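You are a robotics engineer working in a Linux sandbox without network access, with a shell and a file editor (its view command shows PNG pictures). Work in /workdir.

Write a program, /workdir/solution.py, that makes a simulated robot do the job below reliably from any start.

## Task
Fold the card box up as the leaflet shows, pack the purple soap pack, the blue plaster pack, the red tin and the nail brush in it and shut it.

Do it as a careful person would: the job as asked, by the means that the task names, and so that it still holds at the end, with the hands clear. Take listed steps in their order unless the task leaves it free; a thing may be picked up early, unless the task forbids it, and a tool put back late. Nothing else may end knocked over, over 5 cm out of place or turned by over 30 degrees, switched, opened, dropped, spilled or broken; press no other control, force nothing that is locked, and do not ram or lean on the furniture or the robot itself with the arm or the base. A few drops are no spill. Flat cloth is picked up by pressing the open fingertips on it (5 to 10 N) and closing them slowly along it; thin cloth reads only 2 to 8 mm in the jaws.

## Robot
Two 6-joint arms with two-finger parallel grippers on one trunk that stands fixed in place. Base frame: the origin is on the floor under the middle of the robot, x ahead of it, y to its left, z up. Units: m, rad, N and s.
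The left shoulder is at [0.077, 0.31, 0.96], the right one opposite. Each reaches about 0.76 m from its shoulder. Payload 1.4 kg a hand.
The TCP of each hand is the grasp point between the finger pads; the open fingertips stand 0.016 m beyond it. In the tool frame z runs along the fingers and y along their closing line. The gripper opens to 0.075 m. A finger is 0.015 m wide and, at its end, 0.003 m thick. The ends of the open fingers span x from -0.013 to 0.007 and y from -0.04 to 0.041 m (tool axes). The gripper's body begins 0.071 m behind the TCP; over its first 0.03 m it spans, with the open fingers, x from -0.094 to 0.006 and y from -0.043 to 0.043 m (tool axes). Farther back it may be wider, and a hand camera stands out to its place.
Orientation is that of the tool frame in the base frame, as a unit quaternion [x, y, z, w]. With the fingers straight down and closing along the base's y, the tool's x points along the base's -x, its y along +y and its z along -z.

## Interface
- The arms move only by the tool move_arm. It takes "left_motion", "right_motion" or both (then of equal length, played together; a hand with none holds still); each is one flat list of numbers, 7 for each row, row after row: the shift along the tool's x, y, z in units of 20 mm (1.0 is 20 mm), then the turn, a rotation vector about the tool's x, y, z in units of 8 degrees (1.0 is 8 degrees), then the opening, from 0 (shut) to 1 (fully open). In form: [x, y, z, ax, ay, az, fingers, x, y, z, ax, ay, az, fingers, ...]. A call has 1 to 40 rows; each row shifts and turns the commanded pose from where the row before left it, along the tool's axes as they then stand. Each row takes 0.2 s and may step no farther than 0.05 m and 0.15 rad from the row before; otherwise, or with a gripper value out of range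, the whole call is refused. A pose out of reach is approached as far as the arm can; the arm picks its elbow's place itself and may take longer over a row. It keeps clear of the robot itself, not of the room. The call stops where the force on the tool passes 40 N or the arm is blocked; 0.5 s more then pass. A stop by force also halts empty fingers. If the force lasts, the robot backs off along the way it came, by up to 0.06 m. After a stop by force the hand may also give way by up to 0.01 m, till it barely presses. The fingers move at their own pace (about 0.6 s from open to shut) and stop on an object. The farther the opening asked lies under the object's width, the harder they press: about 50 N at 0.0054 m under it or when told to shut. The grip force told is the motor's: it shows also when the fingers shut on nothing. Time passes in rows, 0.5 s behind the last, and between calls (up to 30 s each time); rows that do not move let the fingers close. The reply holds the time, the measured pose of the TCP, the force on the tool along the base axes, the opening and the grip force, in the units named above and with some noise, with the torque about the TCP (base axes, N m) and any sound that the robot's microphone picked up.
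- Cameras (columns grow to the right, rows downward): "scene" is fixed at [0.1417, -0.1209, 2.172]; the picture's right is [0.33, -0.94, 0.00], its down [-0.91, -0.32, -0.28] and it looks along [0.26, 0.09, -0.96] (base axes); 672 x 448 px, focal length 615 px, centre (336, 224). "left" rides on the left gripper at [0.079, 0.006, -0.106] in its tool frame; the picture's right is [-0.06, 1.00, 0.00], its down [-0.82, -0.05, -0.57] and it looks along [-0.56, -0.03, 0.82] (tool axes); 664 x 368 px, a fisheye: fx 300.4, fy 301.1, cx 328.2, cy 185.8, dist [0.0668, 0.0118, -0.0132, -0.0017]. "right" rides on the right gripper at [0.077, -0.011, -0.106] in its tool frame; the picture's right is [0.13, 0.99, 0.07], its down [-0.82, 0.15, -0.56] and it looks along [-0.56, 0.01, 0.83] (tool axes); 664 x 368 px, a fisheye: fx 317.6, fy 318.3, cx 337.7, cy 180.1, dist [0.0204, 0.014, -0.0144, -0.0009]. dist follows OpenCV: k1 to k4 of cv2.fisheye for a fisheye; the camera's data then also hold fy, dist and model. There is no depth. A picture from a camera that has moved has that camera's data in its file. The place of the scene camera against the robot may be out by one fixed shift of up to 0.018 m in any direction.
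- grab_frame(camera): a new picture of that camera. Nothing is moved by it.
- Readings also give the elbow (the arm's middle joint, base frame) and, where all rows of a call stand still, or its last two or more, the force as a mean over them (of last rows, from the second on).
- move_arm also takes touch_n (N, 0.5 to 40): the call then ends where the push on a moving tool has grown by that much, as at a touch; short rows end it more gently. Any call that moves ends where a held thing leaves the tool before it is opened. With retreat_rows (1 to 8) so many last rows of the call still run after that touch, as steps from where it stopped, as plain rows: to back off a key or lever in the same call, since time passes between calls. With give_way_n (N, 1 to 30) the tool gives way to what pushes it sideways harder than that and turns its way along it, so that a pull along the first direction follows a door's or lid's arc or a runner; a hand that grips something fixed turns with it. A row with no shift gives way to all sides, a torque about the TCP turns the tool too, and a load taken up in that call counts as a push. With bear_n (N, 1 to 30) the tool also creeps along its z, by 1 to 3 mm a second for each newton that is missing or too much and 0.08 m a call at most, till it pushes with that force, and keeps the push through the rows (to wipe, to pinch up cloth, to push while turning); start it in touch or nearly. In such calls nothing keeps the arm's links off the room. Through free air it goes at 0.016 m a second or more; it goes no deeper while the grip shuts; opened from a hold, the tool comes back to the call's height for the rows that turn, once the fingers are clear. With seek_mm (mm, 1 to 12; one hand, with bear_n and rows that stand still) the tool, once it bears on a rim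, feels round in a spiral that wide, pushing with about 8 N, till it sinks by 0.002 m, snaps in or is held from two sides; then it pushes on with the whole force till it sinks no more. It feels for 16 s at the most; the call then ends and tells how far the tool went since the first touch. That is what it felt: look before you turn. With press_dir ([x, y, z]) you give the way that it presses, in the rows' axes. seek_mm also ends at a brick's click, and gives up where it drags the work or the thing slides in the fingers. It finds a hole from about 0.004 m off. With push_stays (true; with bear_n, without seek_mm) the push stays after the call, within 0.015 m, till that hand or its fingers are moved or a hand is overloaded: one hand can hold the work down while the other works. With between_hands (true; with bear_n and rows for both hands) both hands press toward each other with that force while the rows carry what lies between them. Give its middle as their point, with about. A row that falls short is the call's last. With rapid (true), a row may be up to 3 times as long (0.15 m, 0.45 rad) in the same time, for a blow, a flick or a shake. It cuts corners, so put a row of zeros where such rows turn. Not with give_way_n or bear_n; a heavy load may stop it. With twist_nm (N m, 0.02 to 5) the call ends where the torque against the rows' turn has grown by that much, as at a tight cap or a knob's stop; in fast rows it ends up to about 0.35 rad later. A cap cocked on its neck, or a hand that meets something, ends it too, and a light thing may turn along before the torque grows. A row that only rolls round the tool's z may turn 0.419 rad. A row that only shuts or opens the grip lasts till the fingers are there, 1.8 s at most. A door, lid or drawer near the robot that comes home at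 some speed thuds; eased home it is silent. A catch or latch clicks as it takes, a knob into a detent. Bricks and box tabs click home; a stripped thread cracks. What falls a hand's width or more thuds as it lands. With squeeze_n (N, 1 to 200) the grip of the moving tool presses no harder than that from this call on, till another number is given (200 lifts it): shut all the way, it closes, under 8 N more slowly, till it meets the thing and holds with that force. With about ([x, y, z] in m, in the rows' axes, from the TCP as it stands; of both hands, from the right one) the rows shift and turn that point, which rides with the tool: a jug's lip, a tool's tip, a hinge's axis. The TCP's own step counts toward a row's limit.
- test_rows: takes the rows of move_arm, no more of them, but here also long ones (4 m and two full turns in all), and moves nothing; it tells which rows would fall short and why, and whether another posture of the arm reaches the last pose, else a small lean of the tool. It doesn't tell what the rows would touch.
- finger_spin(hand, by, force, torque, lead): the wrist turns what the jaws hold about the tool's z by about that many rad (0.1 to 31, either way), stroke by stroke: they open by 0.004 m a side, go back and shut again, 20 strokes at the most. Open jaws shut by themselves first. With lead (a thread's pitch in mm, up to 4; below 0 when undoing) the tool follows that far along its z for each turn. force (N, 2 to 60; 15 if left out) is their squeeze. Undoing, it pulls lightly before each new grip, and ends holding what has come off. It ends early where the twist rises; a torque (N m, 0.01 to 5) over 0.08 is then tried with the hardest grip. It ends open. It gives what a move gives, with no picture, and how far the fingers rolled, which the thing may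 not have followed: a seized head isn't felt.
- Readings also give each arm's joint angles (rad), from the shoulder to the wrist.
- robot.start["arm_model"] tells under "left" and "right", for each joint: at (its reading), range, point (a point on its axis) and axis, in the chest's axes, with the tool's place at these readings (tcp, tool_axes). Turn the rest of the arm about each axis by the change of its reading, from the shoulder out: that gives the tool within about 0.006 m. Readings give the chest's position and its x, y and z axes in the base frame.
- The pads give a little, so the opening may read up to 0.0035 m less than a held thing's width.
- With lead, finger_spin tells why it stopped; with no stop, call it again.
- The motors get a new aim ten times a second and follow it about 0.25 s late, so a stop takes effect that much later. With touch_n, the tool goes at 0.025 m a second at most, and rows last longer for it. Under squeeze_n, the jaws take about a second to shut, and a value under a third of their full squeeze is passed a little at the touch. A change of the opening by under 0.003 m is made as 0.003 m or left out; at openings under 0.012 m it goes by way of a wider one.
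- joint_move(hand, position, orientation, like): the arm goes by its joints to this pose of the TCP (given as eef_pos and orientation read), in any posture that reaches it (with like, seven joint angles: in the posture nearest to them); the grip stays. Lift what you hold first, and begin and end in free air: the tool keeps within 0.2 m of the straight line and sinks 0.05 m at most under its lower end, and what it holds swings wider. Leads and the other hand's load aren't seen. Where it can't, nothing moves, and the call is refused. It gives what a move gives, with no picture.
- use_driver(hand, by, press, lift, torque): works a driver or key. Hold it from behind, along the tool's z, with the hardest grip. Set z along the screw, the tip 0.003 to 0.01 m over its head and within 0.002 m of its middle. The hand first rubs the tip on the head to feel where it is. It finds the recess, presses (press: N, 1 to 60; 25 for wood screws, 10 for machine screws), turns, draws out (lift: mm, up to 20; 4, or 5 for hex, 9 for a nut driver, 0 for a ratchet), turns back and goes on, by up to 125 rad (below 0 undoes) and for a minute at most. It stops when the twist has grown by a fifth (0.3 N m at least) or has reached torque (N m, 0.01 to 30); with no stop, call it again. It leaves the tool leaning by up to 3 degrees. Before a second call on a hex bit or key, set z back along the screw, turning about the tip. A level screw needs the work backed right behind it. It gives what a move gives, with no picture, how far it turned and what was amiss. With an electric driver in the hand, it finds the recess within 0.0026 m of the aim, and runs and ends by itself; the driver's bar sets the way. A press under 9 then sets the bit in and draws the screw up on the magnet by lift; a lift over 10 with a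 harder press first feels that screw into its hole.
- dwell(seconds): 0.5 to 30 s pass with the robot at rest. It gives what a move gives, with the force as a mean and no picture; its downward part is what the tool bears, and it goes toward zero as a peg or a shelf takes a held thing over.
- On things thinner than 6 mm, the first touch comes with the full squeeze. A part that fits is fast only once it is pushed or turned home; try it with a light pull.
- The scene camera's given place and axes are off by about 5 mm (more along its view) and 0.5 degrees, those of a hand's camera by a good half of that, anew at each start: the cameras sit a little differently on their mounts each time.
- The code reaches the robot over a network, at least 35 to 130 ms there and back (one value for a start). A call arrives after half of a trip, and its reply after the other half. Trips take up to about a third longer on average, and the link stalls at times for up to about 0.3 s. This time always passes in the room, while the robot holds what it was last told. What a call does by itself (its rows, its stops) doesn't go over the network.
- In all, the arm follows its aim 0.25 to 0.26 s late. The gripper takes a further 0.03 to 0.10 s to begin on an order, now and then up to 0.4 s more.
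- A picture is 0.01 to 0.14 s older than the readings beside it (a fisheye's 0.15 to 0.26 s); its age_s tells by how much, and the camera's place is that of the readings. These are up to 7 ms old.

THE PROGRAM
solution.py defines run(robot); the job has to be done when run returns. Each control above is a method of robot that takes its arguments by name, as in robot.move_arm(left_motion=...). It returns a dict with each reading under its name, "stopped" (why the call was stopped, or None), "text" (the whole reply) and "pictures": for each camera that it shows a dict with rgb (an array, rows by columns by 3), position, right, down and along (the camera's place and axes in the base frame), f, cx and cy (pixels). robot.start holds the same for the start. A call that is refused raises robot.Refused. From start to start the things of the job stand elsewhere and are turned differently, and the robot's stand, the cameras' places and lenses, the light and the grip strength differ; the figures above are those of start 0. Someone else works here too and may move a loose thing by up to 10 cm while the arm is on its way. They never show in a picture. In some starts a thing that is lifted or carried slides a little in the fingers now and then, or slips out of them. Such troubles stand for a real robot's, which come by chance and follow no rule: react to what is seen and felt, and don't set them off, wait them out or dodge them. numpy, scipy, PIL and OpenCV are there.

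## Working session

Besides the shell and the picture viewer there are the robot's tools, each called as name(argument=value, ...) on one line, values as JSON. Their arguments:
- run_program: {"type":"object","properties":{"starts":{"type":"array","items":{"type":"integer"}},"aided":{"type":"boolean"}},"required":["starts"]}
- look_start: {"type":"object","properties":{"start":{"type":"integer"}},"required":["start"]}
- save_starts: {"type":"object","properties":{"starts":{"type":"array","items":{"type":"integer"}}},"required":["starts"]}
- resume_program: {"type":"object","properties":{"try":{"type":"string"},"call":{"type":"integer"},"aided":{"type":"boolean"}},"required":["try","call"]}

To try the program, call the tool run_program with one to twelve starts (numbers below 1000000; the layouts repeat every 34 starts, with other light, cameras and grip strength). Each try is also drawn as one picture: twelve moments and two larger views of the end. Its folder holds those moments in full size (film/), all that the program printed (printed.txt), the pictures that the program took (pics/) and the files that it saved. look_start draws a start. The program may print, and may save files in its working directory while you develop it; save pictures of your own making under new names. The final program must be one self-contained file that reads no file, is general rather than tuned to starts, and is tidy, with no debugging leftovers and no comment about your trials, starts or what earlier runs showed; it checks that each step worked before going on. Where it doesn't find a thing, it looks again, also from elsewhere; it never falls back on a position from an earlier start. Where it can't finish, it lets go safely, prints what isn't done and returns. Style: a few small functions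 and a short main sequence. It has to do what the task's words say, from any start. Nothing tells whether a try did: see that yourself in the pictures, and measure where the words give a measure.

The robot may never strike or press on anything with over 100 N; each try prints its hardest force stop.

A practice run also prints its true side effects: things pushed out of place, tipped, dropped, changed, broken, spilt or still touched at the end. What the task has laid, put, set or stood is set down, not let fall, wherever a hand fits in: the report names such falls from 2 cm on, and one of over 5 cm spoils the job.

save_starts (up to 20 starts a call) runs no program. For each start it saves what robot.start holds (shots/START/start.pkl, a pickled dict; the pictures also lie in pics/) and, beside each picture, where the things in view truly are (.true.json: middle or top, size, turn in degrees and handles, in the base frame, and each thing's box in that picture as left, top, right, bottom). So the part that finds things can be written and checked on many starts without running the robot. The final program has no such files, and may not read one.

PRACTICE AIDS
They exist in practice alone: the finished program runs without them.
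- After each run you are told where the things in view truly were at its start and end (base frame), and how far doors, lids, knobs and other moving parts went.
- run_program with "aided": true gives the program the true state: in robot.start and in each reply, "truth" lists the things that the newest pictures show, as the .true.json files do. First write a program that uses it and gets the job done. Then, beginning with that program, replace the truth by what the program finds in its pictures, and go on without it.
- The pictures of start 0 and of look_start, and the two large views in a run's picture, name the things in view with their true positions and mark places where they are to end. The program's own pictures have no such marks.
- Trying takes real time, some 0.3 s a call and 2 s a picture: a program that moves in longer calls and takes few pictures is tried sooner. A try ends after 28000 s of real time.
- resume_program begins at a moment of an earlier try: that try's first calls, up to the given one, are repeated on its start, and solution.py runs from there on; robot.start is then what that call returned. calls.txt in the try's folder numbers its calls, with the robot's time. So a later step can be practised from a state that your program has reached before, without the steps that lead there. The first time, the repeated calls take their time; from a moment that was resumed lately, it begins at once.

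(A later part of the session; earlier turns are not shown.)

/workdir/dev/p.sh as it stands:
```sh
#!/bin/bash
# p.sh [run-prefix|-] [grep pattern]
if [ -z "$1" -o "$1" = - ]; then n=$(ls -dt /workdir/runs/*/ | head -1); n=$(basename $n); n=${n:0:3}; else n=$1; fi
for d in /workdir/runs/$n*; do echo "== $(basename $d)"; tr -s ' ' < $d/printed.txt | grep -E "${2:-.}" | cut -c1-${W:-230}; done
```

```bash
cd /workdir/dev; W=170 ./p.sh - 'STAGE|END|CRASH|^[a-zT]|BAD|>>'
```

```text
== 085_start105
STAGE 1 crack s+ t170 #92 box=517,-183/19
 >> #117 stopped in row 7 (left hand): the held thing left the tool; the commanded pose is now the measured one
fold ('side', 1): the nail brush is not in the hand
STAGE 1 crack s+ t240 #127 box=517,-183/19
STAGE 1 crack s+ t393 #197 box=380,-91/-6 s+=31
fold ('side', 1): the fingers lost the card's edge
 look #219 moved -9,6/-3 z745.6 s+~61 e--~20 BAD err 1,0/-0.0 e--=20(-0) 5s
STAGE 3 tip_over s- t440 #219 box=364,-85/-9 s+=61
fold ('side', -1): no hand can carry the plaster pack
 look #223 moved 0,0/0 z745.7 s+~61 e--~17 BAD err 1,0/-0.0 e--=17(-0) 4s
STAGE 3 tip_over s- t456 #223 box=364,-85/-9 s+=61
fold ('side', -1): no hand can carry the plaster pack
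 look #227 moved 0,0/-0 z745.6 s+~61 e--~15 BAD err 1,0/-0.0 e--=15(-0) 4s
STAGE 3 tip_over s- t472 #227 box=364,-85/-9 s+=61
fold ('side', -1): no hand can carry the plaster pack
 look #231 moved 0,0/0 z745.7 s+~61 e--~14 BAD err 1,0/-0.0 e--=14(-0) 5s
STAGE 3 tip_over s- t489 #231 box=364,-85/-9 s+=61
fold ('side', -1): no hand can carry the plaster pack
 look #235 moved 0,0/0 z745.7 s+~61 e--~13 BAD err 0,0/-0.0 e--=13(-0) 5s
STAGE 3 tip_over s- t506 #235 box=364,-85/-9 s+=61
fold ('side', -1): no hand can carry the plaster pack
 look #239 moved 0,0/-0 z745.6 s+~61 e--~12 BAD err 1,0/-0.0 e--=12(-0) 5s
STAGE 3 tip_over s- t524 #239 box=364,-85/-9 s+=61
The box is not folded, packed or shut: could not fold ('side', -1)
END t524 #239 box=364,-85/-9 s+=61
== 085_start107
STAGE 1 crack s- t183 #93 box=464,107/160
fold ('side', -1): the plaster pack is not in the hand
STAGE 1 crack s- t264 #138 box=464,107/160
 look #176 moved -6,-4/-0 z749.3 BAD err -6,-6/-0.3 1s
fold ('side', -1): the fingers lost the card's edge
 look #216 moved 11,-3/3 z749.0 e++~24 BAD err 1,-4/-0.2 e++=24(0) 5s
STAGE 1 crack s- t417 #216 box=366,58/-180 s-=4
 look #221 moved -3,0/0 z747.9 BAD err -2,-4/-0.2 e++=24(0) 1s
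 look #235 moved 2,1/1 z748.2 s-~34 BAD err -1,-3/0.1 e++=24(0) 1s
STAGE 2 bend s- t472 #235 box=359,58/-179 s-=36
 look #240 moved 0,1/-0 z747.6 BAD err -1,-2/-0.1 e++=23(0) 1s
 look #251 moved 1,-6/0 z747.8 s-~82 BAD err 0,-3/-0.5 e++=23(-0) 1s
STAGE 3 tip_over s+ t508 #251 box=358,63/-178 fr=1 e+-=1 s-=82 e-+=-1 e--=-1
 look #256 moved -1,-1/-0 z748.0 BAD err -1,-3/-0.3 e++=23(-0) 1s
 look #265 moved 5,3/1 z748.2 BAD err 0,-2/-0.0 e++=21(0) 1s
 look #270 moved -1,-2/-0 z747.6 BAD err -1,-3/-0.2 e++=20(0) 1s
 look #279 moved 4,-2/-0 z748.2 BAD err 0,-1/-0.3 e++=18(0) 1s
 look #284 moved -1,-2/-0 z747.8 BAD err -1,-4/-0.1 e++=16(0) 1s
 look #291 moved 0,1/-0 z746.6 BAD err 0,-2/-0.3 e++=15(0) 1s
 look #306 moved 18,2/0 z747.9 s+~41 w+~36 s-~83 BAD err 1,-4/-0.3 e++=12(0) 1s
STAGE 4 flatten s+ 148 t702 #306 box=470,66/161 s+=42 w+=40 s-=82 e-+=1 e--=-1
 look #311 moved -2,0/-0 z747.9 BAD err -1,-4/-0.3 e++=9(0) 1s
STAGE 6 fold_ear e++ 145 t776 #336 box=476,65/159 s+=86 w+=37 e++=-7 e+-=-7 s-=82 e-+=1 e--=-1
STAGE 7 fold_ear e-+ 145 t846 #359 box=476,66/160 s+=86 w+=37 e++=93 e+-=-7 s-=82 e-+=1 e--=-1
STAGE 8 fold_ear e+- 135 t937 #396 box=428,63/169 s+=86 w+=37 e++=93 e+-=-7 s-=82 e-+=92 e--=-1
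STAGE 9 fold_ear e-- 135 t1053 #447 box=413,57/-176 s+=85 w+=37 e++=93 e+-=88 s-=82 e-+=92 e--=-1
STAGE 12 tip_over fr t1123 #470 box=414,56/-176 s+=85 w+=37 e++=93 e+-=88 s-=82 e-+=92 e--=84
STAGE 13 curl ri t1175 #487 box=411,58/-176 fr=44 ri=1 s+=87 w+=37 e++=93 e+-=87 s-=81 e-+=92 e--=83
 look #503 moved 1,-4/-0 z747.6 fr~38 ri~56 BAD err 2,-6/0.0 2s
STAGE 14 roll_front t1216 #503 box=413,55/-176 fr=37 ri=55 in=1 s+=87 w+=37 e++=93 e+-=87 s-=81 e-+=92 e--=83
 >> #523 stopped in row 3 (left hand): the held thing left the tool; the commanded pose is now the measured one
 >> #527 stopped in row 7 (left hand): the held thing left the tool; the commanded pose is now the measured one
 look #537 moved -2,2/-0 z747.8 BAD err 0,-2/0.1 ri=83(72) in=97(108) 1s
 >> #541 heard: click, click
STAGE 15 tip_over ba t1303 #552 box=413,59/-176 fr=90 ri=81 in=98 s+=89 w+=37 e++=93 e+-=90 s-=89 e-+=92 e--=90
STAGE 16 twist w+ 120 t1376 #583 box=429,95/163 fr=90 ri=81 in=98 ba=34 s+=92 w+=37 e++=92 e+-=90 s-=89 e-+=91 e--=90
CRASH [('track', 604), ('refine', 583), ('adjust', 528), ('match', 489), ('at', 466)] error("OpenCV(4.12.0) /io/opencv/modules/imgproc/src/imgwarp.cpp:1703: error: (-215:
END t1398 #595 box=429,95/163 fr=90 ri=81 in=98 ba=34 s+=92 w+=37 e++=92 e+-=90 s-=89 e-+=91 e--=90
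== 085_start108
STAGE 1 crack s+ t369 #185 box=503,-179/-1
fold ('side', 1): the soap pack is not in the hand
STAGE 1 crack s+ t422 #216 box=503,-179/-1
STAGE 1 crack s+ t590 #297 box=397,-94/-6 s+=30
fold ('side', 1): the fingers lost the card's edge
STAGE 3 tip_over s- t641 #318 box=373,-92/-9 s+=72 e++=-1 e+-=-1
 >> #341 left hand out of reach, approached as far as the arm can: row 5 (row 5: the arm would meet the robot's body; short by 0.021 m and 0.07 rad)
fold ('side', -1): the left hand fell short
 >> #343 left hand out of reach, approached as far as the arm can: row 1 (row 1: the arm would meet the robot's body; short by 0.015 m and 0.017 rad)
 >> #344 left hand out of reach, approached as far as the arm can: row 39 (row 39: joint 4 at its end (1 is at the shoulder); short by 0.007 m and 0.017 rad)
STAGE 3 tip_over s- t737 #351 box=477,10/-20 s+=72 e++=-1 e+-=-1
 >> #380 right hand out of reach, approached as far as the arm can: row 4 (row 4: the arm would meet the other arm; short by 0.005 m and 0.017 rad)
fold ('side', -1): the right hand fell short
STAGE 3 tip_over s- t834 #392 box=429,119/-59 s+=72 e++=1 e+-=-1 s-=30 w-=34 e-+=1 e--=1
fold ('side', -1): no place on the table suits
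STAGE 3 tip_over s- t865 #396 box=429,119/-59 s+=72 e++=1 e+-=-1 s-=30 w-=34 e-+=1 e--=1
fold ('side', -1): no place on the table suits
STAGE 3 tip_over s- t897 #400 box=429,119/-59 s+=72 e++=1 e+-=-1 s-=30 w-=34 e-+=1 e--=1
fold ('side', -1): no place on the table suits
STAGE 3 tip_over s- t928 #404 box=429,119/-59 s+=72 e++=1 e+-=-1 s-=30 w-=34 e-+=1 e--=1
The box is not folded, packed or shut: could not fold ('side', -1)
END t928 #404 box=429,119/-59 s+=72 e++=1 e+-=-1 s-=30 w-=34 e-+=1 e--=1
== 085_start111
STAGE 1 crack s+ t177 #92 box=498,-147/-24
fold ('side', 1): the fingers lost the card's edge
STAGE 1 crack s+ t404 #197 box=396,-95/-8 s+=24
STAGE 2 bend s+ t474 #220 box=391,-92/-8 s+=54
STAGE 3 tip_over s- t510 #236 box=394,-89/-8 s+=83 e++=-1 e+-=-1
STAGE 4 flatten s- 148 t639 #279 box=448,-69/1 s+=83 e++=1 e+-=-1 s-=44 w-=39 e-+=1
STAGE 6 fold_ear e++ 145 t725 #311 box=449,-70/2 s+=82 e++=1 e+-=-1 s-=87 w-=39 e-+=-13 e--=-13
STAGE 7 fold_ear e-+ 145 t793 #334 box=448,-70/2 s+=83 e++=90 e+-=-1 s-=87 w-=39 e-+=-13 e--=-13
STAGE 8 fold_ear e+- 135 t862 #357 box=447,-70/2 s+=83 e++=90 e+-=-1 s-=86 w-=39 e-+=90 e--=-13
STAGE 9 fold_ear e-- 135 t935 #380 box=442,-72/2 s+=83 e++=90 e+-=85 s-=86 w-=39 e-+=90 e--=-13
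STAGE 12 tip_over fr t1030 #417 box=434,-59/-5 s+=83 e++=90 e+-=85 s-=85 w-=39 e-+=90 e--=86
 look #434 moved -5,-4/0 z739.0 fr~42 s+~84 s-~84 BAD err 0,-3/-0.1 e--=76(85) 2s
STAGE 13 curl ri t1084 #434 box=428,-60/-5 fr=44 ri=1 in=1 s+=82 e++=90 e+-=84 s-=87 w-=39 e-+=90 e--=85
 look #439 moved 0,2/-0 z740.1 BAD err 0,-1/-0.1 s-=81(87) e--=76(85) 1s
 look #450 moved 1,1/0 z739.9 fr~27 ri~62 BAD err 0,-1/0.4 s-=77(87) e--=75(85) 1s
STAGE 14 roll_front t1126 #450 box=429,-60/-5 fr=28 ri=61 in=1 s+=82 e++=90 e+-=84 s-=87 w-=39 e-+=90 e--=85
 look #455 moved 1,0/0 z740.3 BAD err 1,0/0.1 s-=76(87) e--=76(85) 1s
 look #462 moved -3,-1/-0 z740.8 BAD err -2,-1/0.1 s-=79(87) e--=75(85) 1s
 >> #475 stopped in row 8 (right hand): the held thing left the tool; the commanded pose is now the measured one
 look #486 moved 2,2/0 z740.0 BAD err 0,2/-0.4 ri=86(70) in=101(110) 1s
 >> #501 stopped in row 3 (left hand): the arm was blocked (hand on something outside); the commanded pose is now the measured one
lock the front wall: stopped in row 3 (left hand): the arm was blocked (hand on something outside); the commanded pose is now the measured one
 >> #510 stopped (right hand): the held thing left the tool; the commanded pose is now the measured one
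 look #516 box=303,-416/38t49 li=-2 moved -89,-159/-37 z739.6 fr~43 ri~40 in~66 ba~75 li~25 s+~74 e++~89 e+-~70 s-~87 w-~41 e-+~88 e--~87 BAD err 122,167/-71.5 fr=43(87) 
STAGE 14 roll_front t1239 #516 box=303,-416/38t49 fr=87 ri=64 in=87 ba=-3 li=-2 s+=88 e++=90 e+-=89 s-=88 w-=39 e-+=73 e--=89
 >> #517 heard: thud, thud, thud
 look #521 moved -153,-45/-50 z740.1 BAD err -37,566/-74.6 fr=43(87) ri=40(64) in=66(87) ba=78(-3) li=27(-2) s+=74(88) e+-=70(89) e-+=88(73) 1s
lock the front wall: the box has moved
 look #528 moved 103,22/0 z741.2 fr~43 ri~40 in~66 ba~110 li~28 fl~68 s+~4 e++~110 e+-~70 s-~78 w-~12 e-+~107 e--~87 BAD err 11,473/-74.2 fr=43(87) ri=40(64) in=66(87) ba
STAGE 14 roll_front t1283 #528 box=54,-695/-17 fr=87 ri=64 in=87 ba=-3 li=-2 s+=88 e++=90 e+-=89 s-=88 w-=39 e-+=73 e--=89
lock the front wall: no place on the table suits
 look #532 moved 1,0/-0 z740.1 fr~43 ri~40 in~66 ba~109 li~27 fl~68 s+~6 e++~110 e+-~70 s-~76 w-~13 e-+~109 e--~87 BAD err 11,472/-74.2 fr=43(87) ri=40(64) in=66(87) ba=1
STAGE 14 roll_front t1302 #532 box=54,-695/-17 fr=87 ri=64 in=87 ba=-3 li=-2 s+=88 e++=90 e+-=89 s-=88 w-=39 e-+=73 e--=89
lock the front wall: no place on the table suits
 look #536 moved 10,0/-0 z740.5 fr~43 ri~40 in~66 ba~109 li~30 fl~68 s+~6 e++~110 e+-~70 s-~76 w-~13 e-+~109 e--~87 BAD err 14,463/-74.3 fr=43(87) ri=40(64) in=66(87) ba=
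STAGE 14 roll_front t1320 #536 box=54,-695/-17 fr=87 ri=64 in=87 ba=-3 li=-2 s+=88 e++=90 e+-=89 s-=88 w-=39 e-+=73 e--=89
lock the front wall: no place on the table suits
 look #540 moved -11,0/0 z740.5 fr~43 ri~40 in~66 ba~109 li~29 fl~68 s+~5 e++~109 e+-~70 s-~75 w-~13 e-+~110 e--~87 BAD err 11,473/-74.2 fr=43(87) ri=40(64) in=66(87) ba=
STAGE 14 roll_front t1338 #540 box=54,-695/-17 fr=87 ri=64 in=87 ba=-3 li=-2 s+=88 e++=90 e+-=89 s-=88 w-=39 e-+=73 e--=89
The box is not folded, packed or shut: could not lock the front wall
END t1338 #540 box=54,-695/-17 fr=87 ri=64 in=87 ba=-3 li=-2 s+=88 e++=90 e+-=89 s-=88 w-=39 e-+=73 e--=89
```

```bash
cd /workdir/dev; W=150 ./p.sh - 'crack|meet_edge|STAGE 1 |grip|set_down|ASIDE' | awk '/STAGE [2-9]/{next}1' | grep -v "grip.*w[0-3]\.[0-9]$" | head -150
```

```text
== 085_start105
STAGE 1 crack s+ t170 #92 box=517,-183/19
 ASIDE nail 404,195/49
 set_down #114 |l 19,394,32 e-2,1,0 F0,0,0 w70.1
 set_down #115 |l 19,393,6 e-1,1,1 F0,0,0 w70.1
 grip #116 nail=406,198,757/-130 |l 19,394,4 e-2,1,-1 F0,0,1 w31.0
 set_down #118 nail=451,453,759/1 |l 114,633,18 e0,0,-1 F0,0,0 w22.0
 set_down #118 |l 114,633,18 e0,0,-1 F0,0,0 w22.0
STAGE 1 crack s+ t240 #127 box=517,-183/19
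 meet_edge #153 |l -3,322,13 e-3,4,-3 F0,0,0 w49.9
 meet_edge #154 |l -1,321,2 e-1,4,0 F0,-1,-4 w49.9
 meet_edge #155 |l -1,308,1 e-1,10,-1 F0,-2,-1 w49.9
 meet_edge #157 box=519,-188/19 |r 0,-173,13 e0,4,-3 F0,-1,2 w49.9
 meet_edge #158 box=519,-189/19 |r 0,-175,5 e0,2,3 F0,0,-4 w49.6
 meet_edge #159 |r 0,-166,2 e0,-10,0 F1,2,-2 w50.2
 chose crack r -40 1 62 sc14 53s
 meet_edge #181 |r 136,-38,13 e-1,2,-3 F0,-1,2 w49.9
 meet_edge #182 |r 135,-39,3 e-2,1,2 F0,0,-2 w49.9
 meet_edge #183 box=384,-92/-6 |r 119,-41,1 e2,-1,-1 F-1,0,-1 w50.2
 crack #186 box=377,-91/-6 |r 123,-41,1 e0,-1,0 F1,0,-22 w49.6
 grip #187 |r 124,-41,1 e0,-1,1 F1,0,-21 w48.0
 crack #188 s+=65 |r 106,-41,25 e-1,-1,0 F0,0,-12 w45.0
 crack #190 box=380,-91/-6 s+=35 |r 122,-39,17 e4,1,1 F0,0,-10 w44.0
STAGE 1 crack s+ t393 #197 box=380,-91/-6 s+=31
 chose crack r -40 1 62 sc14 0s
 meet_edge #204 |r 120,-39,15 e-2,1,-2 F1,0,1 w58.9
 meet_edge #205 |r 120,-40,4 e-2,0,1 F0,0,-2 w58.6
 meet_edge #206 |r 109,-41,2 e7,-1,-1 F-2,0,-3 w58.9
 crack #209 box=366,-87/-8 |r 107,-42,1 e-12,-2,0 F1,0,-12 w45.0
 grip #210 s+=35 |r 109,-42,1 e-10,-2,0 F1,0,-12 w37.2
 crack #211 box=367,-87/-8 s+=113 |r 94,-41,17 e-10,-1,-4 F2,0,-13 w28.2
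 ASIDE plas 646,193/66
 ASIDE plas 646,193/66
 ASIDE plas 646,193/66
 ASIDE plas 646,193/66
 ASIDE plas 646,193/66
== 085_start107
STAGE 1 crack s- t183 #93 box=464,107/160
 ASIDE soap 393,-317/34
 set_down #115 |r -80,420,32 e0,0,-1 F0,0,-1 w75.0
 set_down #116 |r -80,420,5 e0,-1,-1 F0,0,-1 w75.0
 grip #117 |r -80,421,5 e0,0,-1 F0,0,0 w47.5
 set_down #118 soap=376,-448,773/179 |r -107,550,18 e1,0,-2 F0,0,0 w47.5
 set_down #119 soap=374,-447,760/179 |r -105,550,5 e3,0,0 F0,0,-1 w47.5
 grip #120 |r -107,550,4 e1,0,-2 F0,0,0 w56.5
 set_down #121 |r -109,550,69 e-1,1,-1 F0,0,0 w56.5
 ASIDE plas 328,359/54
 set_down #129 plas=422,354,759/-128 |l 202,-197,33 e2,1,0 F0,0,1 w75.0
 set_down #130 |l 202,-197,6 e2,0,0 F0,0,1 w75.0
STAGE 1 crack s- t264 #138 box=464,107/160
 ASIDE plas 407,352/53
 set_down #160 |l 125,-217,33 e2,-1,0 F0,0,0 w75.0
 set_down #161 |l 124,-217,6 e2,-1,0 F0,0,0 w75.0
 grip #162 plas=420,355,759/-129 |l 124,-217,6 e2,-1,0 F0,0,0 w48.5
 set_down #163 plas=483,494,772/179 |l 113,-370,18 e3,1,-2 F0,0,2 w48.5
 set_down #164 plas=482,494,759/179 |l 113,-370,4 e3,0,-1 F0,0,0 w48.5
 grip #165 |l 115,-368,-2 e5,2,-7 F0,1,3 w57.5
 set_down #166 |l 113,-370,67 e3,1,-3 F0,0,2 w57.5
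 meet_edge #177 |r 1,320,15 e1,3,-1 F0,-1,-1 w50.0
 meet_edge #178 |r 1,320,1 e1,3,-1 F0,-1,-4 w50.0
 meet_edge #179 box=465,112/160 |r 1,302,2 e1,4,0 F0,-2,0 w50.0
 meet_edge #181 |l -2,-177,17 e-2,0,1 F0,0,0 w50.5
 meet_edge #182 box=467,118/161 |l 1,-175,2 e1,2,0 F0,0,-1 w50.5
 meet_edge #183 |l 2,-163,2 e2,-7,0 F0,2,0 w50.5
 chose crack l 40 -1 62 sc14 46s
 meet_edge #203 |l -137,-39,12 e0,1,-4 F0,0,1 w50.5
 meet_edge #204 |l -133,-40,3 e4,0,1 F0,0,-4 w50.3
 meet_edge #205 box=376,56/178 |l -115,-40,1 e2,0,-1 F1,0,-1 w50.5
 crack #206 |l -123,-40,-3 e0,0,-3 F0,0,-19 w50.5
 grip #207 |l -123,-40,-3 e1,0,-3 F0,0,-19 w49.0
 crack #208 box=373,59/179 s-=4 |l -92,-46,-2 e16,-6,-26 F3,-2,-7 w0.0
STAGE 1 crack s- t417 #216 box=366,58/-180 s-=4
 chose crack l 40 1 62 sc14 0s
 meet_edge #222 |l -134,-40,12 e2,0,-4 F0,0,3 w49.8
 meet_edge #223 |l -136,-39,4 e1,1,2 F0,0,-3 w49.5
 meet_edge #224 box=359,58/-179 |l -117,-41,0 e0,-1,-2 F1,0,3 w49.8
 crack #225 |l -122,-40,-4 e1,0,-4 F-1,0,-18 w49.5
 grip #226 |l -122,-39,-4 e2,1,-5 F-1,0,-18 w48.0
 crack #227 s-=68 |l -105,-39,20 e3,1,-4 F0,-1,-11 w45.0
 crack #229 s-=38 |l -116,-40,12 e3,0,-4 F0,0,-10 w44.7
 grip #541 box=413,61/-176 ri=81 in=98 ba=0 s+=89 s-=89 |l 3,-82,1 e2,-2,-4 F0,0,2 w12.7
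== 085_start108
STAGE 1 crack s+ t369 #185 box=503,-179/-1
 ASIDE soap 451,-409/8
 set_down #207 soap=487,-468,756/19 |r -36,-231,30 e1,0,-2 F0,0,-1 w74.9
 set_down #208 |r -36,-231,19 e0,0,14 F1,-1,-7 w74.9
STAGE 1 crack s+ t422 #216 box=503,-179/-1
 ASIDE plas 457,277/149
 set_down #238 |l -51,454,32 e-1,0,-1 F0,0,-1 w74.9
 set_down #239 |l -52,454,6 e-1,0,0 F0,0,-1 w74.9
 grip #240 plas=457,276,755/-30 |l -52,454,4 e-1,0,-2 F0,0,0 w46.0
 set_down #241 plas=514,452,769/1 |l 3,629,18 e-2,1,-1 F0,0,1 w46.0
 set_down #242 plas=512,451,755/1 |l 2,629,3 e-2,1,-2 F0,0,-1 w46.0
 grip #243 |l 2,629,1 e-2,1,-4 F0,0,1 w55.0
 set_down #244 |l 4,629,70 e0,1,0 F0,0,1 w55.0
 meet_edge #255 |l -1,316,13 e-1,-1,-3 F0,0,0 w49.9
 meet_edge #256 |l -1,317,1 e-1,-1,-1 F0,0,-2 w49.9
 meet_edge #257 box=503,-180/-1 |l -1,301,1 e-1,4,-1 F0,-1,-1 w49.9
 meet_edge #259 box=502,-190/0 |r -1,-177,12 e-1,0,-4 F0,0,1 w51.1
 meet_edge #260 |r 0,-177,3 e0,0,1 F0,0,-3 w51.1
 meet_edge #261 |r 0,-166,2 e0,-9,0 F0,2,-1 w51.5
 chose crack r -40 1 62 sc14 57s
 meet_edge #281 |r 135,-41,11 e-2,-1,-5 F0,0,2 w51.1
 meet_edge #282 |r 137,-39,3 e0,1,1 F-1,0,-3 w51.1
 meet_edge #283 |r 121,-41,1 e5,-1,-1 F-2,0,-3 w51.1
 crack #286 |r 123,-42,-1 e0,-2,-1 F1,1,-21 w51.1
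 grip #287 |r 124,-41,0 e0,-1,-1 F0,0,-20 w49.1
 crack #288 box=392,-93/-7 s+=64 |r 106,-41,22 e-2,-1,-2 F0,0,-12 w46.4
 crack #290 box=396,-94/-6 s+=30 |r 115,-41,9 e-4,-1,-7 F-1,-1,-8 w26.9
STAGE 1 crack s+ t590 #297 box=397,-94/-6 s+=30
 chose crack r -40 1 62 sc14 0s
 meet_edge #304 |r 119,-41,12 e-3,-1,-5 F0,-1,3 w58.5
 meet_edge #305 |r 121,-40,3 e-1,0,0 F0,0,-2 w58.5
 meet_edge #306 |r 109,-40,3 e7,0,0 F-2,0,-2 w58.9
 crack #308 box=386,-91/-8 s+=31 |r 110,-42,1 e-9,-2,-1 F1,0,-12 w44.5
 crack #310 box=389,-94/-7 s+=134 |r 93,-43,8 e-12,-3,-13 F-3,-2,-8 w10.9
 ASIDE tin 628,297/45
 set_down #358 |l 51,350,31 e-2,-1,-2 F0,0,0 w74.9
 set_down #359 |l 49,348,2 e-5,-3,-4 F1,0,0 w74.9
 grip #360 box=477,9/-20 tin=647,322,755/-109 |l 52,351,2 e-2,0,-4 F0,0,-1 w46.8
 set_down #361 box=477,8/-20 tin=329,458,770/158t1 |l -291,370,19 e0,-2,-1 F0,0,0 w46.8
 set_down #362 tin=330,459,755/157 |l -291,372,3 e0,-1,-3 F0,0,1 w46.8
 grip #363 |l -291,372,3 e1,0,-3 F0,0,1 w55.8
 set_down #364 |l -292,370,69 e0,-2,-2 F0,1,3 w55.8
== 085_start111
STAGE 1 crack s+ t177 #92 box=498,-147/-24
 ASIDE tin 516,-412/90
 set_down #115 |r 124,-243,32 e-2,-1,-1 F0,0,2 w75.0
 set_down #116 |r 123,-243,4 e-2,-1,-2 F0,0,2 w75.0
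 grip #117 tin=514,-422,745/-119 |r 124,-243,3 e-2,-1,-3 F0,0,1 w45.9
 set_down #118 tin=351,-488,761/147t1 |r 1,-369,19 e-3,0,-1 F0,0,1 w45.9
 set_down #119 tin=351,-488,745/146t1 |r 2,-370,4 e-2,0,-2 F0,0,0 w45.9
 grip #120 tin=352,-488,745/146 |r 3,-370,3 e-1,0,-2 F0,0,0 w54.9
 set_down #121 |r 4,-370,69 e0,-1,-2 F0,0,0 w54.9
 ASIDE nail 378,106/123
 set_down #129 |l -205,181,32 e-2,-1,-1 F0,0,-1 w71.9
 set_down #130 |l -205,181,6 e-3,-2,0 F0,1,-1 w71.9
 grip #131 nail=383,97,747/122 |l -205,182,5 e-2,-1,-1 F0,0,0 w33.8
 set_down #132 nail=396,453,762/179 |l -337,507,18 e0,0,-2 F0,0,0 w33.8
 set_down #133 nail=391,451,747/179 |l -339,505,4 e-2,-3,-2 F0,0,-1 w33.8
 grip #134 |l -338,506,3 e-1,-1,-3 F0,0,0 w42.8
 set_down #135 |l -337,507,69 e0,0,-2 F0,0,1 w42.8
 ASIDE soap 445,253/39
 set_down #142 |l -200,341,32 e-1,-1,0 F0,0,0 w74.7
 set_down #143 |l -200,342,6 e-1,-1,0 F0,0,0 w74.7
 grip #144 soap=450,246,747/-142 |l -199,342,5 e0,-1,-1 F0,0,0 w45.9
 set_down #145 soap=509,445,778/180 |l -226,548,36 e0,-2,-5 F0,0,1 w45.9
 set_down #146 soap=506,445,747/179 |l -227,548,5 e-2,-2,0 F0,0,-2 w45.9
 grip #147 |l -226,549,1 e-1,-1,-4 F0,0,0 w54.9
 set_down #148 |l -226,549,67 e-1,0,-3 F0,0,1 w54.9
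```

```bash
cat /tmp/dry.txt | sed 's/\[[^]]*\]/./g' | cut -c1-220
```

```text
0 26s . (tin) . . . . . . !room roll_ 21 -10 5 . . .
1 70s (soap) . . . !room roll_ 14 -4 8 . . (tin)
2 101s . . . . !room roll_ 18 -11 6 . .
3 47s (nail) . . (plas) . !room roll_ 14 -3 8 . . . . .
4 93s (soap) . (tin) (nail) . . !room roll_ 14 -5 8 . .
5 64s . (soap) (plas) . . . . !room roll_ 18 -12 6 . .
6 66s (soap) . (plas) . . !room roll_ 14 -3 8 . .
7 39s (nail) . (soap) . (tin) . !room roll_ 14 -3 8 . .
8 27s . (plas) . . . . . !room roll_ 24 -11 7 . . .
9 37s (tin) (nail) . (soap) . . !room roll_ 14 -5 8 . .
10 67s (nail) . . . !room roll_ 14 -3 8 . . (plas)
11 148s (soap) . (tin) (nail) . . . !room roll_ 17 -10 6 . .
12 33s . (soap) . (nail) . . . !room roll_ 9 -8 2 !room roll_ -21 -21 49 . .
13 162s (tin) . . . !room roll_ 18 -11 6 . .
14 147s (soap) . . . !room roll_ 14 -5 8 . .
15 56s . (tin) . . (soap) . . !room roll_ 18 -12 6 . . (nail)
16 80s (soap) . . . !room roll_ 14 -4 8 . .
17 64s . (plas) . (tin) . !room roll_ 14 -5 8 . .
18 23s (soap) (nail) . . !room tip_o s- 9 -6 49 . . . (plas) !room roll_ 9 -9 2 !room roll_ -22 -22 49 . .
19 237s (tin) (nail) . (plas) !room roll_ 19 -7 9 . .
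20 75s . (soap) . !room roll_ 14 -5 8 . .
21 83s (tin) . (plas) . . . !room roll_ 18 -11 6 . . (nail) .
22 136s . (plas) . . !room roll_ 14 -4 8 . . .
23 54s . (nail) . . !room roll_ 11 -4 7 . . . (tin)
24 1s (plas) FAIL crack s+ . no hand can carry the nail brush
25 145s (tin) (nail) . . . !room roll_ 14 -5 8 . . .
26 135s (nail) . (plas) . !room roll_ 14 -4 8 . .
27 183s (plas) . . . . . . !room roll_ 18 -11 6 . . . .
28 157s (soap) . . . !room roll_ 14 -4 8 . .
29 49s . (plas) . . . . !room roll_ 19 -3 10 . . . FAIL pack soap . no hand can carry the nail brush
30 106s (nail) . . . !room roll_ 14 -5 8 . .
31 74s . . . !room roll_ 14 -5 8 . . (plas)
32 80s (soap) (plas) . . . !room roll_ 14 -4 8 . .
33 106s (tin) (nail) . . . !room roll_ 14 -3 8 . . (soap)
```

```bash
cd /workdir/dev; for s in 107 111; do tr -s ' ' < ../runs/085_start$s/printed.txt | awk '/STAGE 14/{n++} /STAGE 15/{n=9} n==1' | cut -c1-150; done
```

```text
STAGE 14 roll_front t1216 #503 box=413,55/-176 fr=37 ri=55 in=1 s+=87 w+=37 e++=93 e+-=87 s-=81 e-+=92 e--=83
 chose roll_front l 0 1 sc14 pin 0,30,2 0s
 look #508 moved -3,4/-0 z747.3 err -2,-3/-0.1 1s
 press #509 |r 1,33,11 e1,3,-2 F0,0,1 w2.7
 press #510 |r 2,30,5 e2,0,4 F0,-2,-11 w2.7
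 travel #511 box=413,56/-176 |l 0,-192,97 e0,-1,-2 F0,0,0 w50.5
 look #515 moved 3,-2/0 z748.0 err 1,-5/0.2 1s
 roll_front #516 |l 0,-173,48 e0,-2,0 F-1,1,0 w50.5
 roll_front #517 |l 1,-138,45 e1,-2,-4 F0,1,0 w53.5
 roll_front #518 fr=64 ri=62 s-=80 e--=84 |l 1,-95,54 e1,-2,-4 F0,2,-1 w53.2
 roll_front #519 fr=74 ri=72 in=3 s+=86 e+-=88 e--=86 |l 1,-77,52 e1,-2,-6 F0,1,-2 w53.5
 roll_front #520 fr=76 ri=86 in=7 e+-=89 s-=85 e--=95 |l 2,-72,40 e2,1,5 F0,1,-6 w53.5
 roll_front #521 fr=75 ri=95 in=10 s+=90 s-=90 e--=94 |l 2,-72,37 e2,-2,6 F0,2,-11 w38.5
 roll_front #522 fr=78 ri=67 in=53 e+-=90 s-=91 |l 1,-72,36 e1,1,9 F-1,1,-9 w31.8
 >> #523 stopped in row 3 (left hand): the held thing left the tool; the commanded pose is now the measured one
 roll_front #524 fr=85 ri=54 in=85 e+-=89 s-=90 e--=89 |r -1,32,5 e2,0,4 F0,-2,-13 w2.7
 roll_front #525 ri=56 in=84 |l 2,-71,33 e2,3,10 F-1,0,-3 w22.7
 roll_front #525 |l 2,-71,33 e2,3,10 F-1,0,-3 w22.7
 roll_front #526 fr=87 ri=69 in=68 s+=88 s-=88 |l 1,-69,34 e-1,2,0 F0,2,1 w24.5
 >> #527 stopped in row 7 (left hand): the held thing left the tool; the commanded pose is now the measured one
 roll_front #528 fr=89 ri=88 in=75 s+=89 e+-=90 s-=89 e--=90 |r -2,32,5 e1,0,4 F0,-2,-13 w2.7
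 roll_front #529 ri=87 |l 0,-67,5 e0,5,-2 F0,1,-3 w24.0
 roll_front #529 |l 0,-67,5 e0,5,-2 F0,1,-3 w24.0
 roll_front #530 |l 1,-67,5 e0,0,0 F0,0,0 w24.0
 roll_front #531 fr=90 ri=71 in=109 s+=88 s-=88 |l 1,-76,4 e1,3,0 F0,-1,-2 w8.8
 lift #532 ri=72 in=108 |r 0,33,69 e1,1,-5 F0,0,1 w2.7
 look #537 moved -2,2/-0 z747.8 BAD err 0,-2/0.1 ri=83(72) in=97(108) 1s
 press #538 |r 55,-76,61 e5,1,-6 F0,1,1 w2.7
 press #539 ba=-1 |r 53,-77,56 e3,0,1 F-1,-1,-6 w2.5
 seat_tabs #540 box=413,57/-176t1 ri=73 |r 54,-78,56 e4,-1,1 F-1,-1,-10 w2.0
 >> #541 heard: click, click
 grip #541 box=413,61/-176 ri=81 in=98 ba=0 s+=89 s-=89 |l 3,-82,1 e2,-2,-4 F0,0,2 w12.7
 release #543 box=413,59/-176 |l 2,-83,75 e1,-2,-4 F0,0,3 w75.0
 look #552 moved 1,-3/0 z749.1 in~97 s+~90 s-~90 e+-~90 e--~90 err 0,-3/0.3 1s
STAGE 14 roll_front t1126 #450 box=429,-60/-5 fr=28 ri=61 in=1 s+=82 e++=90 e+-=84 s-=87 w-=39 e-+=90 e--=85
 chose roll_front r 0 -1 sc14 pin 0,30,2 0s
 look #455 moved 1,0/0 z740.3 BAD err 1,0/0.1 s-=76(87) e--=76(85) 1s
 press #456 |l -5,31,13 e-5,1,0 F0,1,2 w2.5
 press #457 |l -4,28,2 e-4,-2,1 F0,-1,-10 w2.5
 look #462 moved -3,-1/-0 z740.8 BAD err -2,-1/0.1 s-=79(87) e--=75(85) 1s
 roll_front #463 |r -2,-182,37 e-2,-2,-3 F1,1,0 w49.6
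 roll_front #464 |r -1,-148,37 e-1,-3,-4 F1,2,-1 w55.8
 roll_front #465 fr=58 ri=73 in=2 s-=86 e--=86 |r -2,-94,51 e-2,-4,-5 F1,3,-1 w55.8
 roll_front #466 fr=64 ri=85 in=4 |r -2,-76,50 e-2,-4,-4 F1,3,-3 w55.8
 roll_front #467 fr=69 ri=93 in=7 s+=86 e+-=96 s-=87 e--=90 |r -2,-70,41 e-2,3,6 F0,1,-7 w56.1
 insist #468 fr=67 ri=96 s+=88 e+-=94 s-=89 e--=88 |r -2,-72,40 e-2,1,5 F0,0,-7 w56.1
 roll_front #469 fr=68 ri=81 in=32 s+=90 s-=90 e--=90 |r -2,-73,37 e-2,-2,6 F0,3,-12 w42.8
 roll_front #470 fr=75 ri=42 in=81 s+=92 e+-=97 s-=91 e--=94 |r -2,-71,36 e-2,1,9 F-1,2,-13 w36.9
 roll_front #471 fr=78 ri=24 in=100 s-=89 e--=89 |r -1,-71,37 e-1,3,13 F-1,2,-12 w34.1
 insist #472 fr=80 ri=23 in=102 e+-=96 |r -2,-71,37 e-2,3,13 F-1,1,-10 w33.2
 insist #473 fr=81 ri=22 in=104 |r -2,-71,37 e-2,3,13 F-1,0,-10 w31.3
 roll_front #474 fr=82 ri=20 in=107 |r -3,-69,38 e-1,2,1 F0,2,-1 w29.1
 >> #475 stopped in row 8 (right hand): the held thing left the tool; the commanded pose is now the measured one
 roll_front #476 fr=89 ri=69 in=95 s+=88 e+-=90 e--=90 |l -2,29,2 e-5,-2,1 F0,-1,-10 w2.5
 roll_front #477 |r -5,-69,2 e-5,4,-5 F1,1,-2 w22.9
 roll_front #477 |r -5,-69,2 e-5,4,-5 F1,1,-2 w22.9
 roll_front #478 |r -5,-69,2 e-1,0,-1 F0,0,0 w22.9
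 roll_front #479 fr=90 ri=70 in=110 |r -4,-76,1 e-4,2,-3 F1,-1,0 w8.4
 lift #480 box=429,-60/-4 |l -3,30,65 e-1,1,-7 F0,0,1 w2.5
 travel #482 box=429,-61/-4 |l -53,-74,72 e-3,3,-10 F-1,1,2 w2.5
 look #486 moved 2,2/0 z740.0 BAD err 0,2/-0.4 ri=86(70) in=101(110) 1s
 press #487 |l -54,-76,60 e-4,1,-7 F0,1,1 w2.5
 press #488 box=429,-62/-4 s-=88 |l -55,-74,42 e-5,3,-13 F0,0,-5 w2.2
 seat_tabs #489 |l -54,-74,41 e-4,3,-14 F0,1,-8 w1.5
 grip #490 in=109 |r -4,-79,1 e-3,1,-4 F1,0,0 w12.7
 seat_tabs #491 |l -56,-74,39 e-6,3,-16 F0,0,-11 w1.2
 grip #492 |r -4,-79,1 e-3,1,-4 F1,0,0 w12.7
 seat_tabs #493 |l -58,-73,36 e-8,4,-19 F1,0,-15 w0.9
 grip #494 |r -4,-79,1 e-3,1,-4 F1,0,0 w12.7
 seat_tabs #495 |l -59,-73,36 e-9,4,-19 F0,0,-19 w0.6
 grip #496 |r -4,-79,1 e-3,1,-4 F1,0,0 w12.7
 seat_tabs #497 |l -59,-73,36 e-9,4,-19 F0,0,-19 w0.6
 grip #498 in=110 |r -5,-79,1 e-3,1,-4 F1,0,0 w8.4
 seat_tabs #499 box=429,-61/-4 |l -58,-73,36 e-8,4,-19 F0,0,-19 w0.6
 grip #500 ri=69 in=109 |r -4,-79,1 e-3,1,-4 F1,0,0 w12.7
 >> #501 stopped in row 3 (left hand): the arm was blocked (hand on something outside); the commanded pose is now the measured one
 seat_tabs #501 box=427,-60/-4 |l -59,-69,32 e0,0,0 F0,0,0 w2.2
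lock the front wall: stopped in row 3 (left hand): the arm was blocked (hand on something outside); the commanded pose is now the measured one
 withdraw #502 box=428,-63/-5 ri=70 in=106 e-+=89 |l -56,-75,44 e3,-6,13 F1,-1,-3 w22.0
 withdraw #503 box=427,-62/-5 |l -60,-22,57 e-6,2,-16 F0,0,1 w22.0
 withdraw #504 box=426,-72/-4 fr=88 ri=65 in=86 e+-=89 e--=89 |r -5,-79,2 e1,0,0 F0,0,-1 w32.9
 withdraw #505 box=427,-76/-4t16 in=88 ba=3 e-+=88 |r -9,-81,65 e-4,-2,-6 F1,0,3 w32.5
 travel #507 box=425,-77/-6t12 e-+=73 |l -155,504,268 e6,-2,2 F-1,2,5 w22.0
 travel #509 box=304,-414/37t48 fr=87 ri=64 in=87 ba=-3 |r -93,-419,274 e3,-1,4 F0,0,-2 w32.9
 >> #510 stopped (right hand): the held thing left the tool; the commanded pose is now the measured one
 look #516 box=303,-416/38t49 li=-2 moved -89,-159/-37 z739.6 fr~43 ri~40 in~66 ba~75 li~25 s+~74 e++~89 e+-~70 s-~87 w-~41 e-+~88 e--~87 BAD err 122,
```

```bash
cd /workdir/dev; tr -s ' ' < ../runs/085_start108/printed.txt | awk '/STAGE 3/{n++} n==1||n==2' | grep -v set_down | cut -c1-150; cat off.py | head -60
```

```text
STAGE 3 tip_over s- t641 #318 box=373,-92/-9 s+=72 e++=-1 e+-=-1
 SLIDE 366,-89/-10 > 460,-60/2
 chose __init__ r s+ -40 10 1 sc14 0s
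 travel #320 s+=67 |r 108,-50,69 e-2,-1,-2 F0,0,1 w45.6
 look #324 moved 1,0/0 z749.8 err 0,2/-0.1 1s
 take #325 |r 110,-40,21 e-1,0,-1 F0,0,1 w45.6
 grip #326 box=384,-92/-10 s+=89 |r 108,-39,22 e-3,1,0 F0,0,0 w2.0
 lead #327 box=467,-62/2 |r 191,25,23 e0,-1,-3 F-1,0,0 w2.0
 release #328 box=460,-61/1 s+=72 |r 95,-47,69 e-2,1,-5 F0,-1,1 w30.0
 look #333 moved -7,-1/-2 z750.5 err -1,0/0.3 1s
 chose __init__ r s+ -45 0 -1 sc8 pin -117,55,2 103s
 look #339 moved 0,0/0 z750.1 err -1,0/0.1 1s
 press #340 |l -118,59,10 e-1,4,-4 F-2,1,3 w2.0
 >> #341 left hand out of reach, approached as far as the arm can: row 5 (row 5: the arm would meet the robot's body; short by 0.021 m and 0.07 rad)
 press #341 box=461,-62/2 |l -122,59,-1 e0,0,0 F0,0,0 w1.6
fold ('side', -1): the left hand fell short
 withdraw #342 |l -116,54,5 e5,-5,6 F1,-1,-4 w21.1
 >> #343 left hand out of reach, approached as far as the arm can: row 1 (row 1: the arm would meet the robot's body; short by 0.015 m and 0.017 rad)
 withdraw #343 |l -116,54,5 e0,0,0 F0,0,0 w21.1
 >> #344 left hand out of reach, approached as far as the arm can: row 39 (row 39: joint 4 at its end (1 is at the shoulder); short by 0.007 m and 0.0
 travel #344 box=477,10/-20 tin=648,322,755/-110 |l -114,510,294 e0,0,0 F0,0,1 w21.8
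 look #351 moved 18,71/-22 z750.2 s+~72 err -2,0/-0.3 10s
STAGE 3 tip_over s- t737 #351 box=477,10/-20 s+=72 e++=-1 e+-=-1
 ASIDE tin 628,297/45
 travel #352 s+=71 |l 10,317,91 e-2,-4,-3 F0,0,1 w74.9
 look #356 moved 1,2/0 z749.7 err -1,2/0.1 1s
 grip #360 box=477,9/-20 tin=647,322,755/-109 |l 52,351,2 e-2,0,-4 F0,0,-1 w46.8
 grip #363 |l -291,372,3 e1,0,-3 F0,0,1 w55.8
 chose __init__ r s+ -20 30 -1 sc4 pin -117,0,2 2s
 look #369 moved 0,-5/-0 z749.9 err -1,-1/-0.1 1s
 press #370 |l -118,1,11 e-1,1,-2 F-1,1,2 w1.6
 press #371 box=477,8/-21 |l -116,2,4 e1,2,2 F2,-1,-15 w0.8
 look #376 moved 1,-1/-0 z749.3 err 0,-2/-0.2 1s
 take #377 |r 111,-22,17 e0,-2,5 F0,0,0 w65.1
 grip #378 box=482,9/-20 s+=110 |r 100,-19,8 e-11,1,-3 F2,0,-1 w2.0
 >> #380 right hand out of reach, approached as far as the arm can: row 4 (row 4: the arm would meet the other arm; short by 0.005 m and 0.017 rad)
 lead #380 box=405,30/-29t82 ba=2 s+=68 e++=1 s-=77 w-=63 e--=1 |r -73,-26,200 e0,0,0 F0,0,0 w2.0
fold ('side', -1): the right hand fell short
 withdraw #381 box=404,31/-30t83 s+=66 s-=81 w-=68 e-+=-1 |l -109,1,8 e6,1,5 F-1,0,-1 w20.3
 withdraw #382 box=379,46/-24t69 ba=0 s+=80 s-=53 w-=34 |l -188,20,6 e-36,8,-48 F-5,7,27 w21.1
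 withdraw #383 box=381,45/-22t63 s+=79 s-=47 w-=35 |r -88,-22,198 e-7,-1,-1 F3,1,-1 w21.8
 withdraw #384 box=433,26/-21t1 s+=72 s-=18 w-=34 e-+=1 |r -126,-48,239 e-8,-2,-3 F3,1,-1 w21.8
 travel #385 box=429,119/-59 s-=30 |l -291,345,281 e30,-21,24 F-23,32,-150 w20.3
 look #392 moved -86,90/-39 z749.6 s+~71 s-~29 w-~31 err -2,-2/-0.4 10s
"""offline helpers: loads src + pictures"""
import glob,json,pickle,sys,time,os
for f in sorted(glob.glob('/workdir/dev/src/[1-7]*.py')): exec(compile(open(f).read(),f,'exec'))
np.set_printoptions(suppress=True,precision=1,linewidth=220)
def pic(f):
    d=json.load(open(f[:-4]+'.json'));d=d.get('camera',d) if isinstance(d.get('camera'),dict) else d
    d={k:np.array(v) if isinstance(v,list) else v for k,v in d.items()};d['rgb']=cv2.imread(f)[...,::-1].copy();return d
def shot(n):
    s=pickle.load(open(f'/workdir/shots/{n}/start.pkl','rb'))
    return s,{t['name']:t for f in glob.glob(f'/workdir/shots/{n}/pics/*.true.json') for t in json.load(open(f))['things']}
def yaw(p): return atan(p[1,0],p[0,0])
def wrap(a): return (a+180)%360-180
def draw(view,pose,frames,reach=3,k=2):
    im=cv2.resize(view.lens['rgb'][...,::-1],None,fx=k,fy=k,interpolation=cv2.INTER_CUBIC);d=view.match(pose,frames,reach)[1].dev
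    for m,n,o,t,i in zip(d['middle'],d['normal'],d['offset'],d['trust'],d['inner']):
        P=lambda u:tuple(int(v) for v in np.clip((u+.5)*k,-9999,9999))
        if t>0: cv2.line(im,P(m),P(m+n*o),(255,255,255),1)
        cv2.circle(im,P(m),1,((255,0,0) if i else (0,0,255)) if t>0 else ((255,255,0) if i else (0,0,0)),-1)
    return im
def sheet(ims,cols=2,scale=1):
    h=max(i.shape[0] for i in ims);w=max(i.shape[1] for i in ims);M=np.zeros((h*-(-len(ims)//cols),w*cols,3),np.uint8)
    for k,i in enumerate(ims): M[k//cols*h:k//cols*h+i.shape[0],k%cols*w:k%cols*w+i.shape[1]]=i
    cv2.imwrite('/workdir/v/m.png',cv2.resize(M,None,fx=scale,fy=scale,interpolation=cv2.INTER_AREA))
def replay(d):
    """the calls of a run, with their pictures"""
    L=pickle.load(open(d+'/log.pkl','rb'));F=sorted(glob.glob(d+'/pics/*.png'),key=lambda f:int(os.path.basename(f).split('_')[0]))
    S=[f for f in F if '/000_' in f];F=[f for f in F if f not in S]
    for f in S*('scene' in L[0]['r']['pictures'] and 'left' in L[0]['r']['pictures']): L[0]['r']['pictures'][f[:-4].split('_')[-1]]['rgb']=cv2.imread(f)[...,::-1].copy()
    for l,f in zip([l for l in L if l['name']=='grab_frame'][::-1],F[::-1]): l['r']['pictures'][l['kw']['camera']]['rgb']=cv2.imread(f)[...,::-1].copy();l['file']=f
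    return L
def bench_of(n):
    from types import SimpleNamespace as NS
    s,T=shot(n);b=Bench(NS(start=s));t=T['card box'];b.place=shift(*1000*np.array(t['centre']))@turn(Z,t['yaw'])
    b.table=Table.__new__(Table);b.table.leaflet,b.table.edge=pickle.load(open(f'/workdir/shots/{n}/table.pkl','rb'))
    for it,nm in zip(b.items,('purple soap pack','blue plaster pack','red tin','nail brush')):
        t=T.get(nm)
        if t: it.place,it.size=shift(*1000*np.array(t['centre'][:2]),1000*t['foot_top_z'][0])@turn(Z,t['yaw']),1000*np.array(t['size'][:2])
    if n==1: b.table.edge=shift(255,0,b.table.edge[2,3])@turn(Z,-9)
    b.table.ends=pickle.load(open(f'/workdir/shots/{n}/ends.pkl','rb'))
    return b
class Replay:
    class Refused(Exception): pass
    def __init__(s,L,k=0): s.L,s.k,s.start=L,k,L[k]['r']
    def __getattr__(s,n):
        def f(**kw):
            s.k+=1;assert s.L[s.k]['name']==n,(s.k,n);return s.L[s.k]['r']
        return f
def restored(d,call,L=None):
    L=L or replay(d);SN=pickle.load(open(d+'/state.pkl','rb'))[0];S=pickle.loads(SN[call]);k=call-(min(SN) if 'RESUMED' in open(d+'/printed.txt').read(200) else 0)
    r=Replay(L,k);r.start=next(l['r'] for l in L[k::-1] if 'left_width' in l['r']);b=Bench(r);b.place,b.angles,b.scene=S['place'],S['angles'],S['scene'];b.table=Table.__new__(Table);vars(b.table).update(S['table']);vars(b).update(S['extra'])
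    for o,x in zip(b.items+b.arms,S['items']+S['arms']): vars(o).update(x)
    return b,S
def looks(d):
    d=glob.glob(f'/workdir/runs/{d}*')[0] if d[0]!='/' else d;L=replay(d);out=pickle.load(open(d+'/state.pkl','rb'))[1];S=pickle.loads(next(iter(pickle.load(open(d+'/state.pkl','rb'))[0].values()))) if out else 0
    for l in out:
        l['pics']=[x['r']['pictures'][x['kw']['camera']] for x in L[l['call']-2:l['call']+1]];l['run']=d.split('/')[-1];l['z']=S['table']['edge'][2,3]+HALF
    return out
def views_of(l):
    V=[View(p) for p in l['pics']]
    for v,p in zip(V,l['poses']): v.pose=p
```

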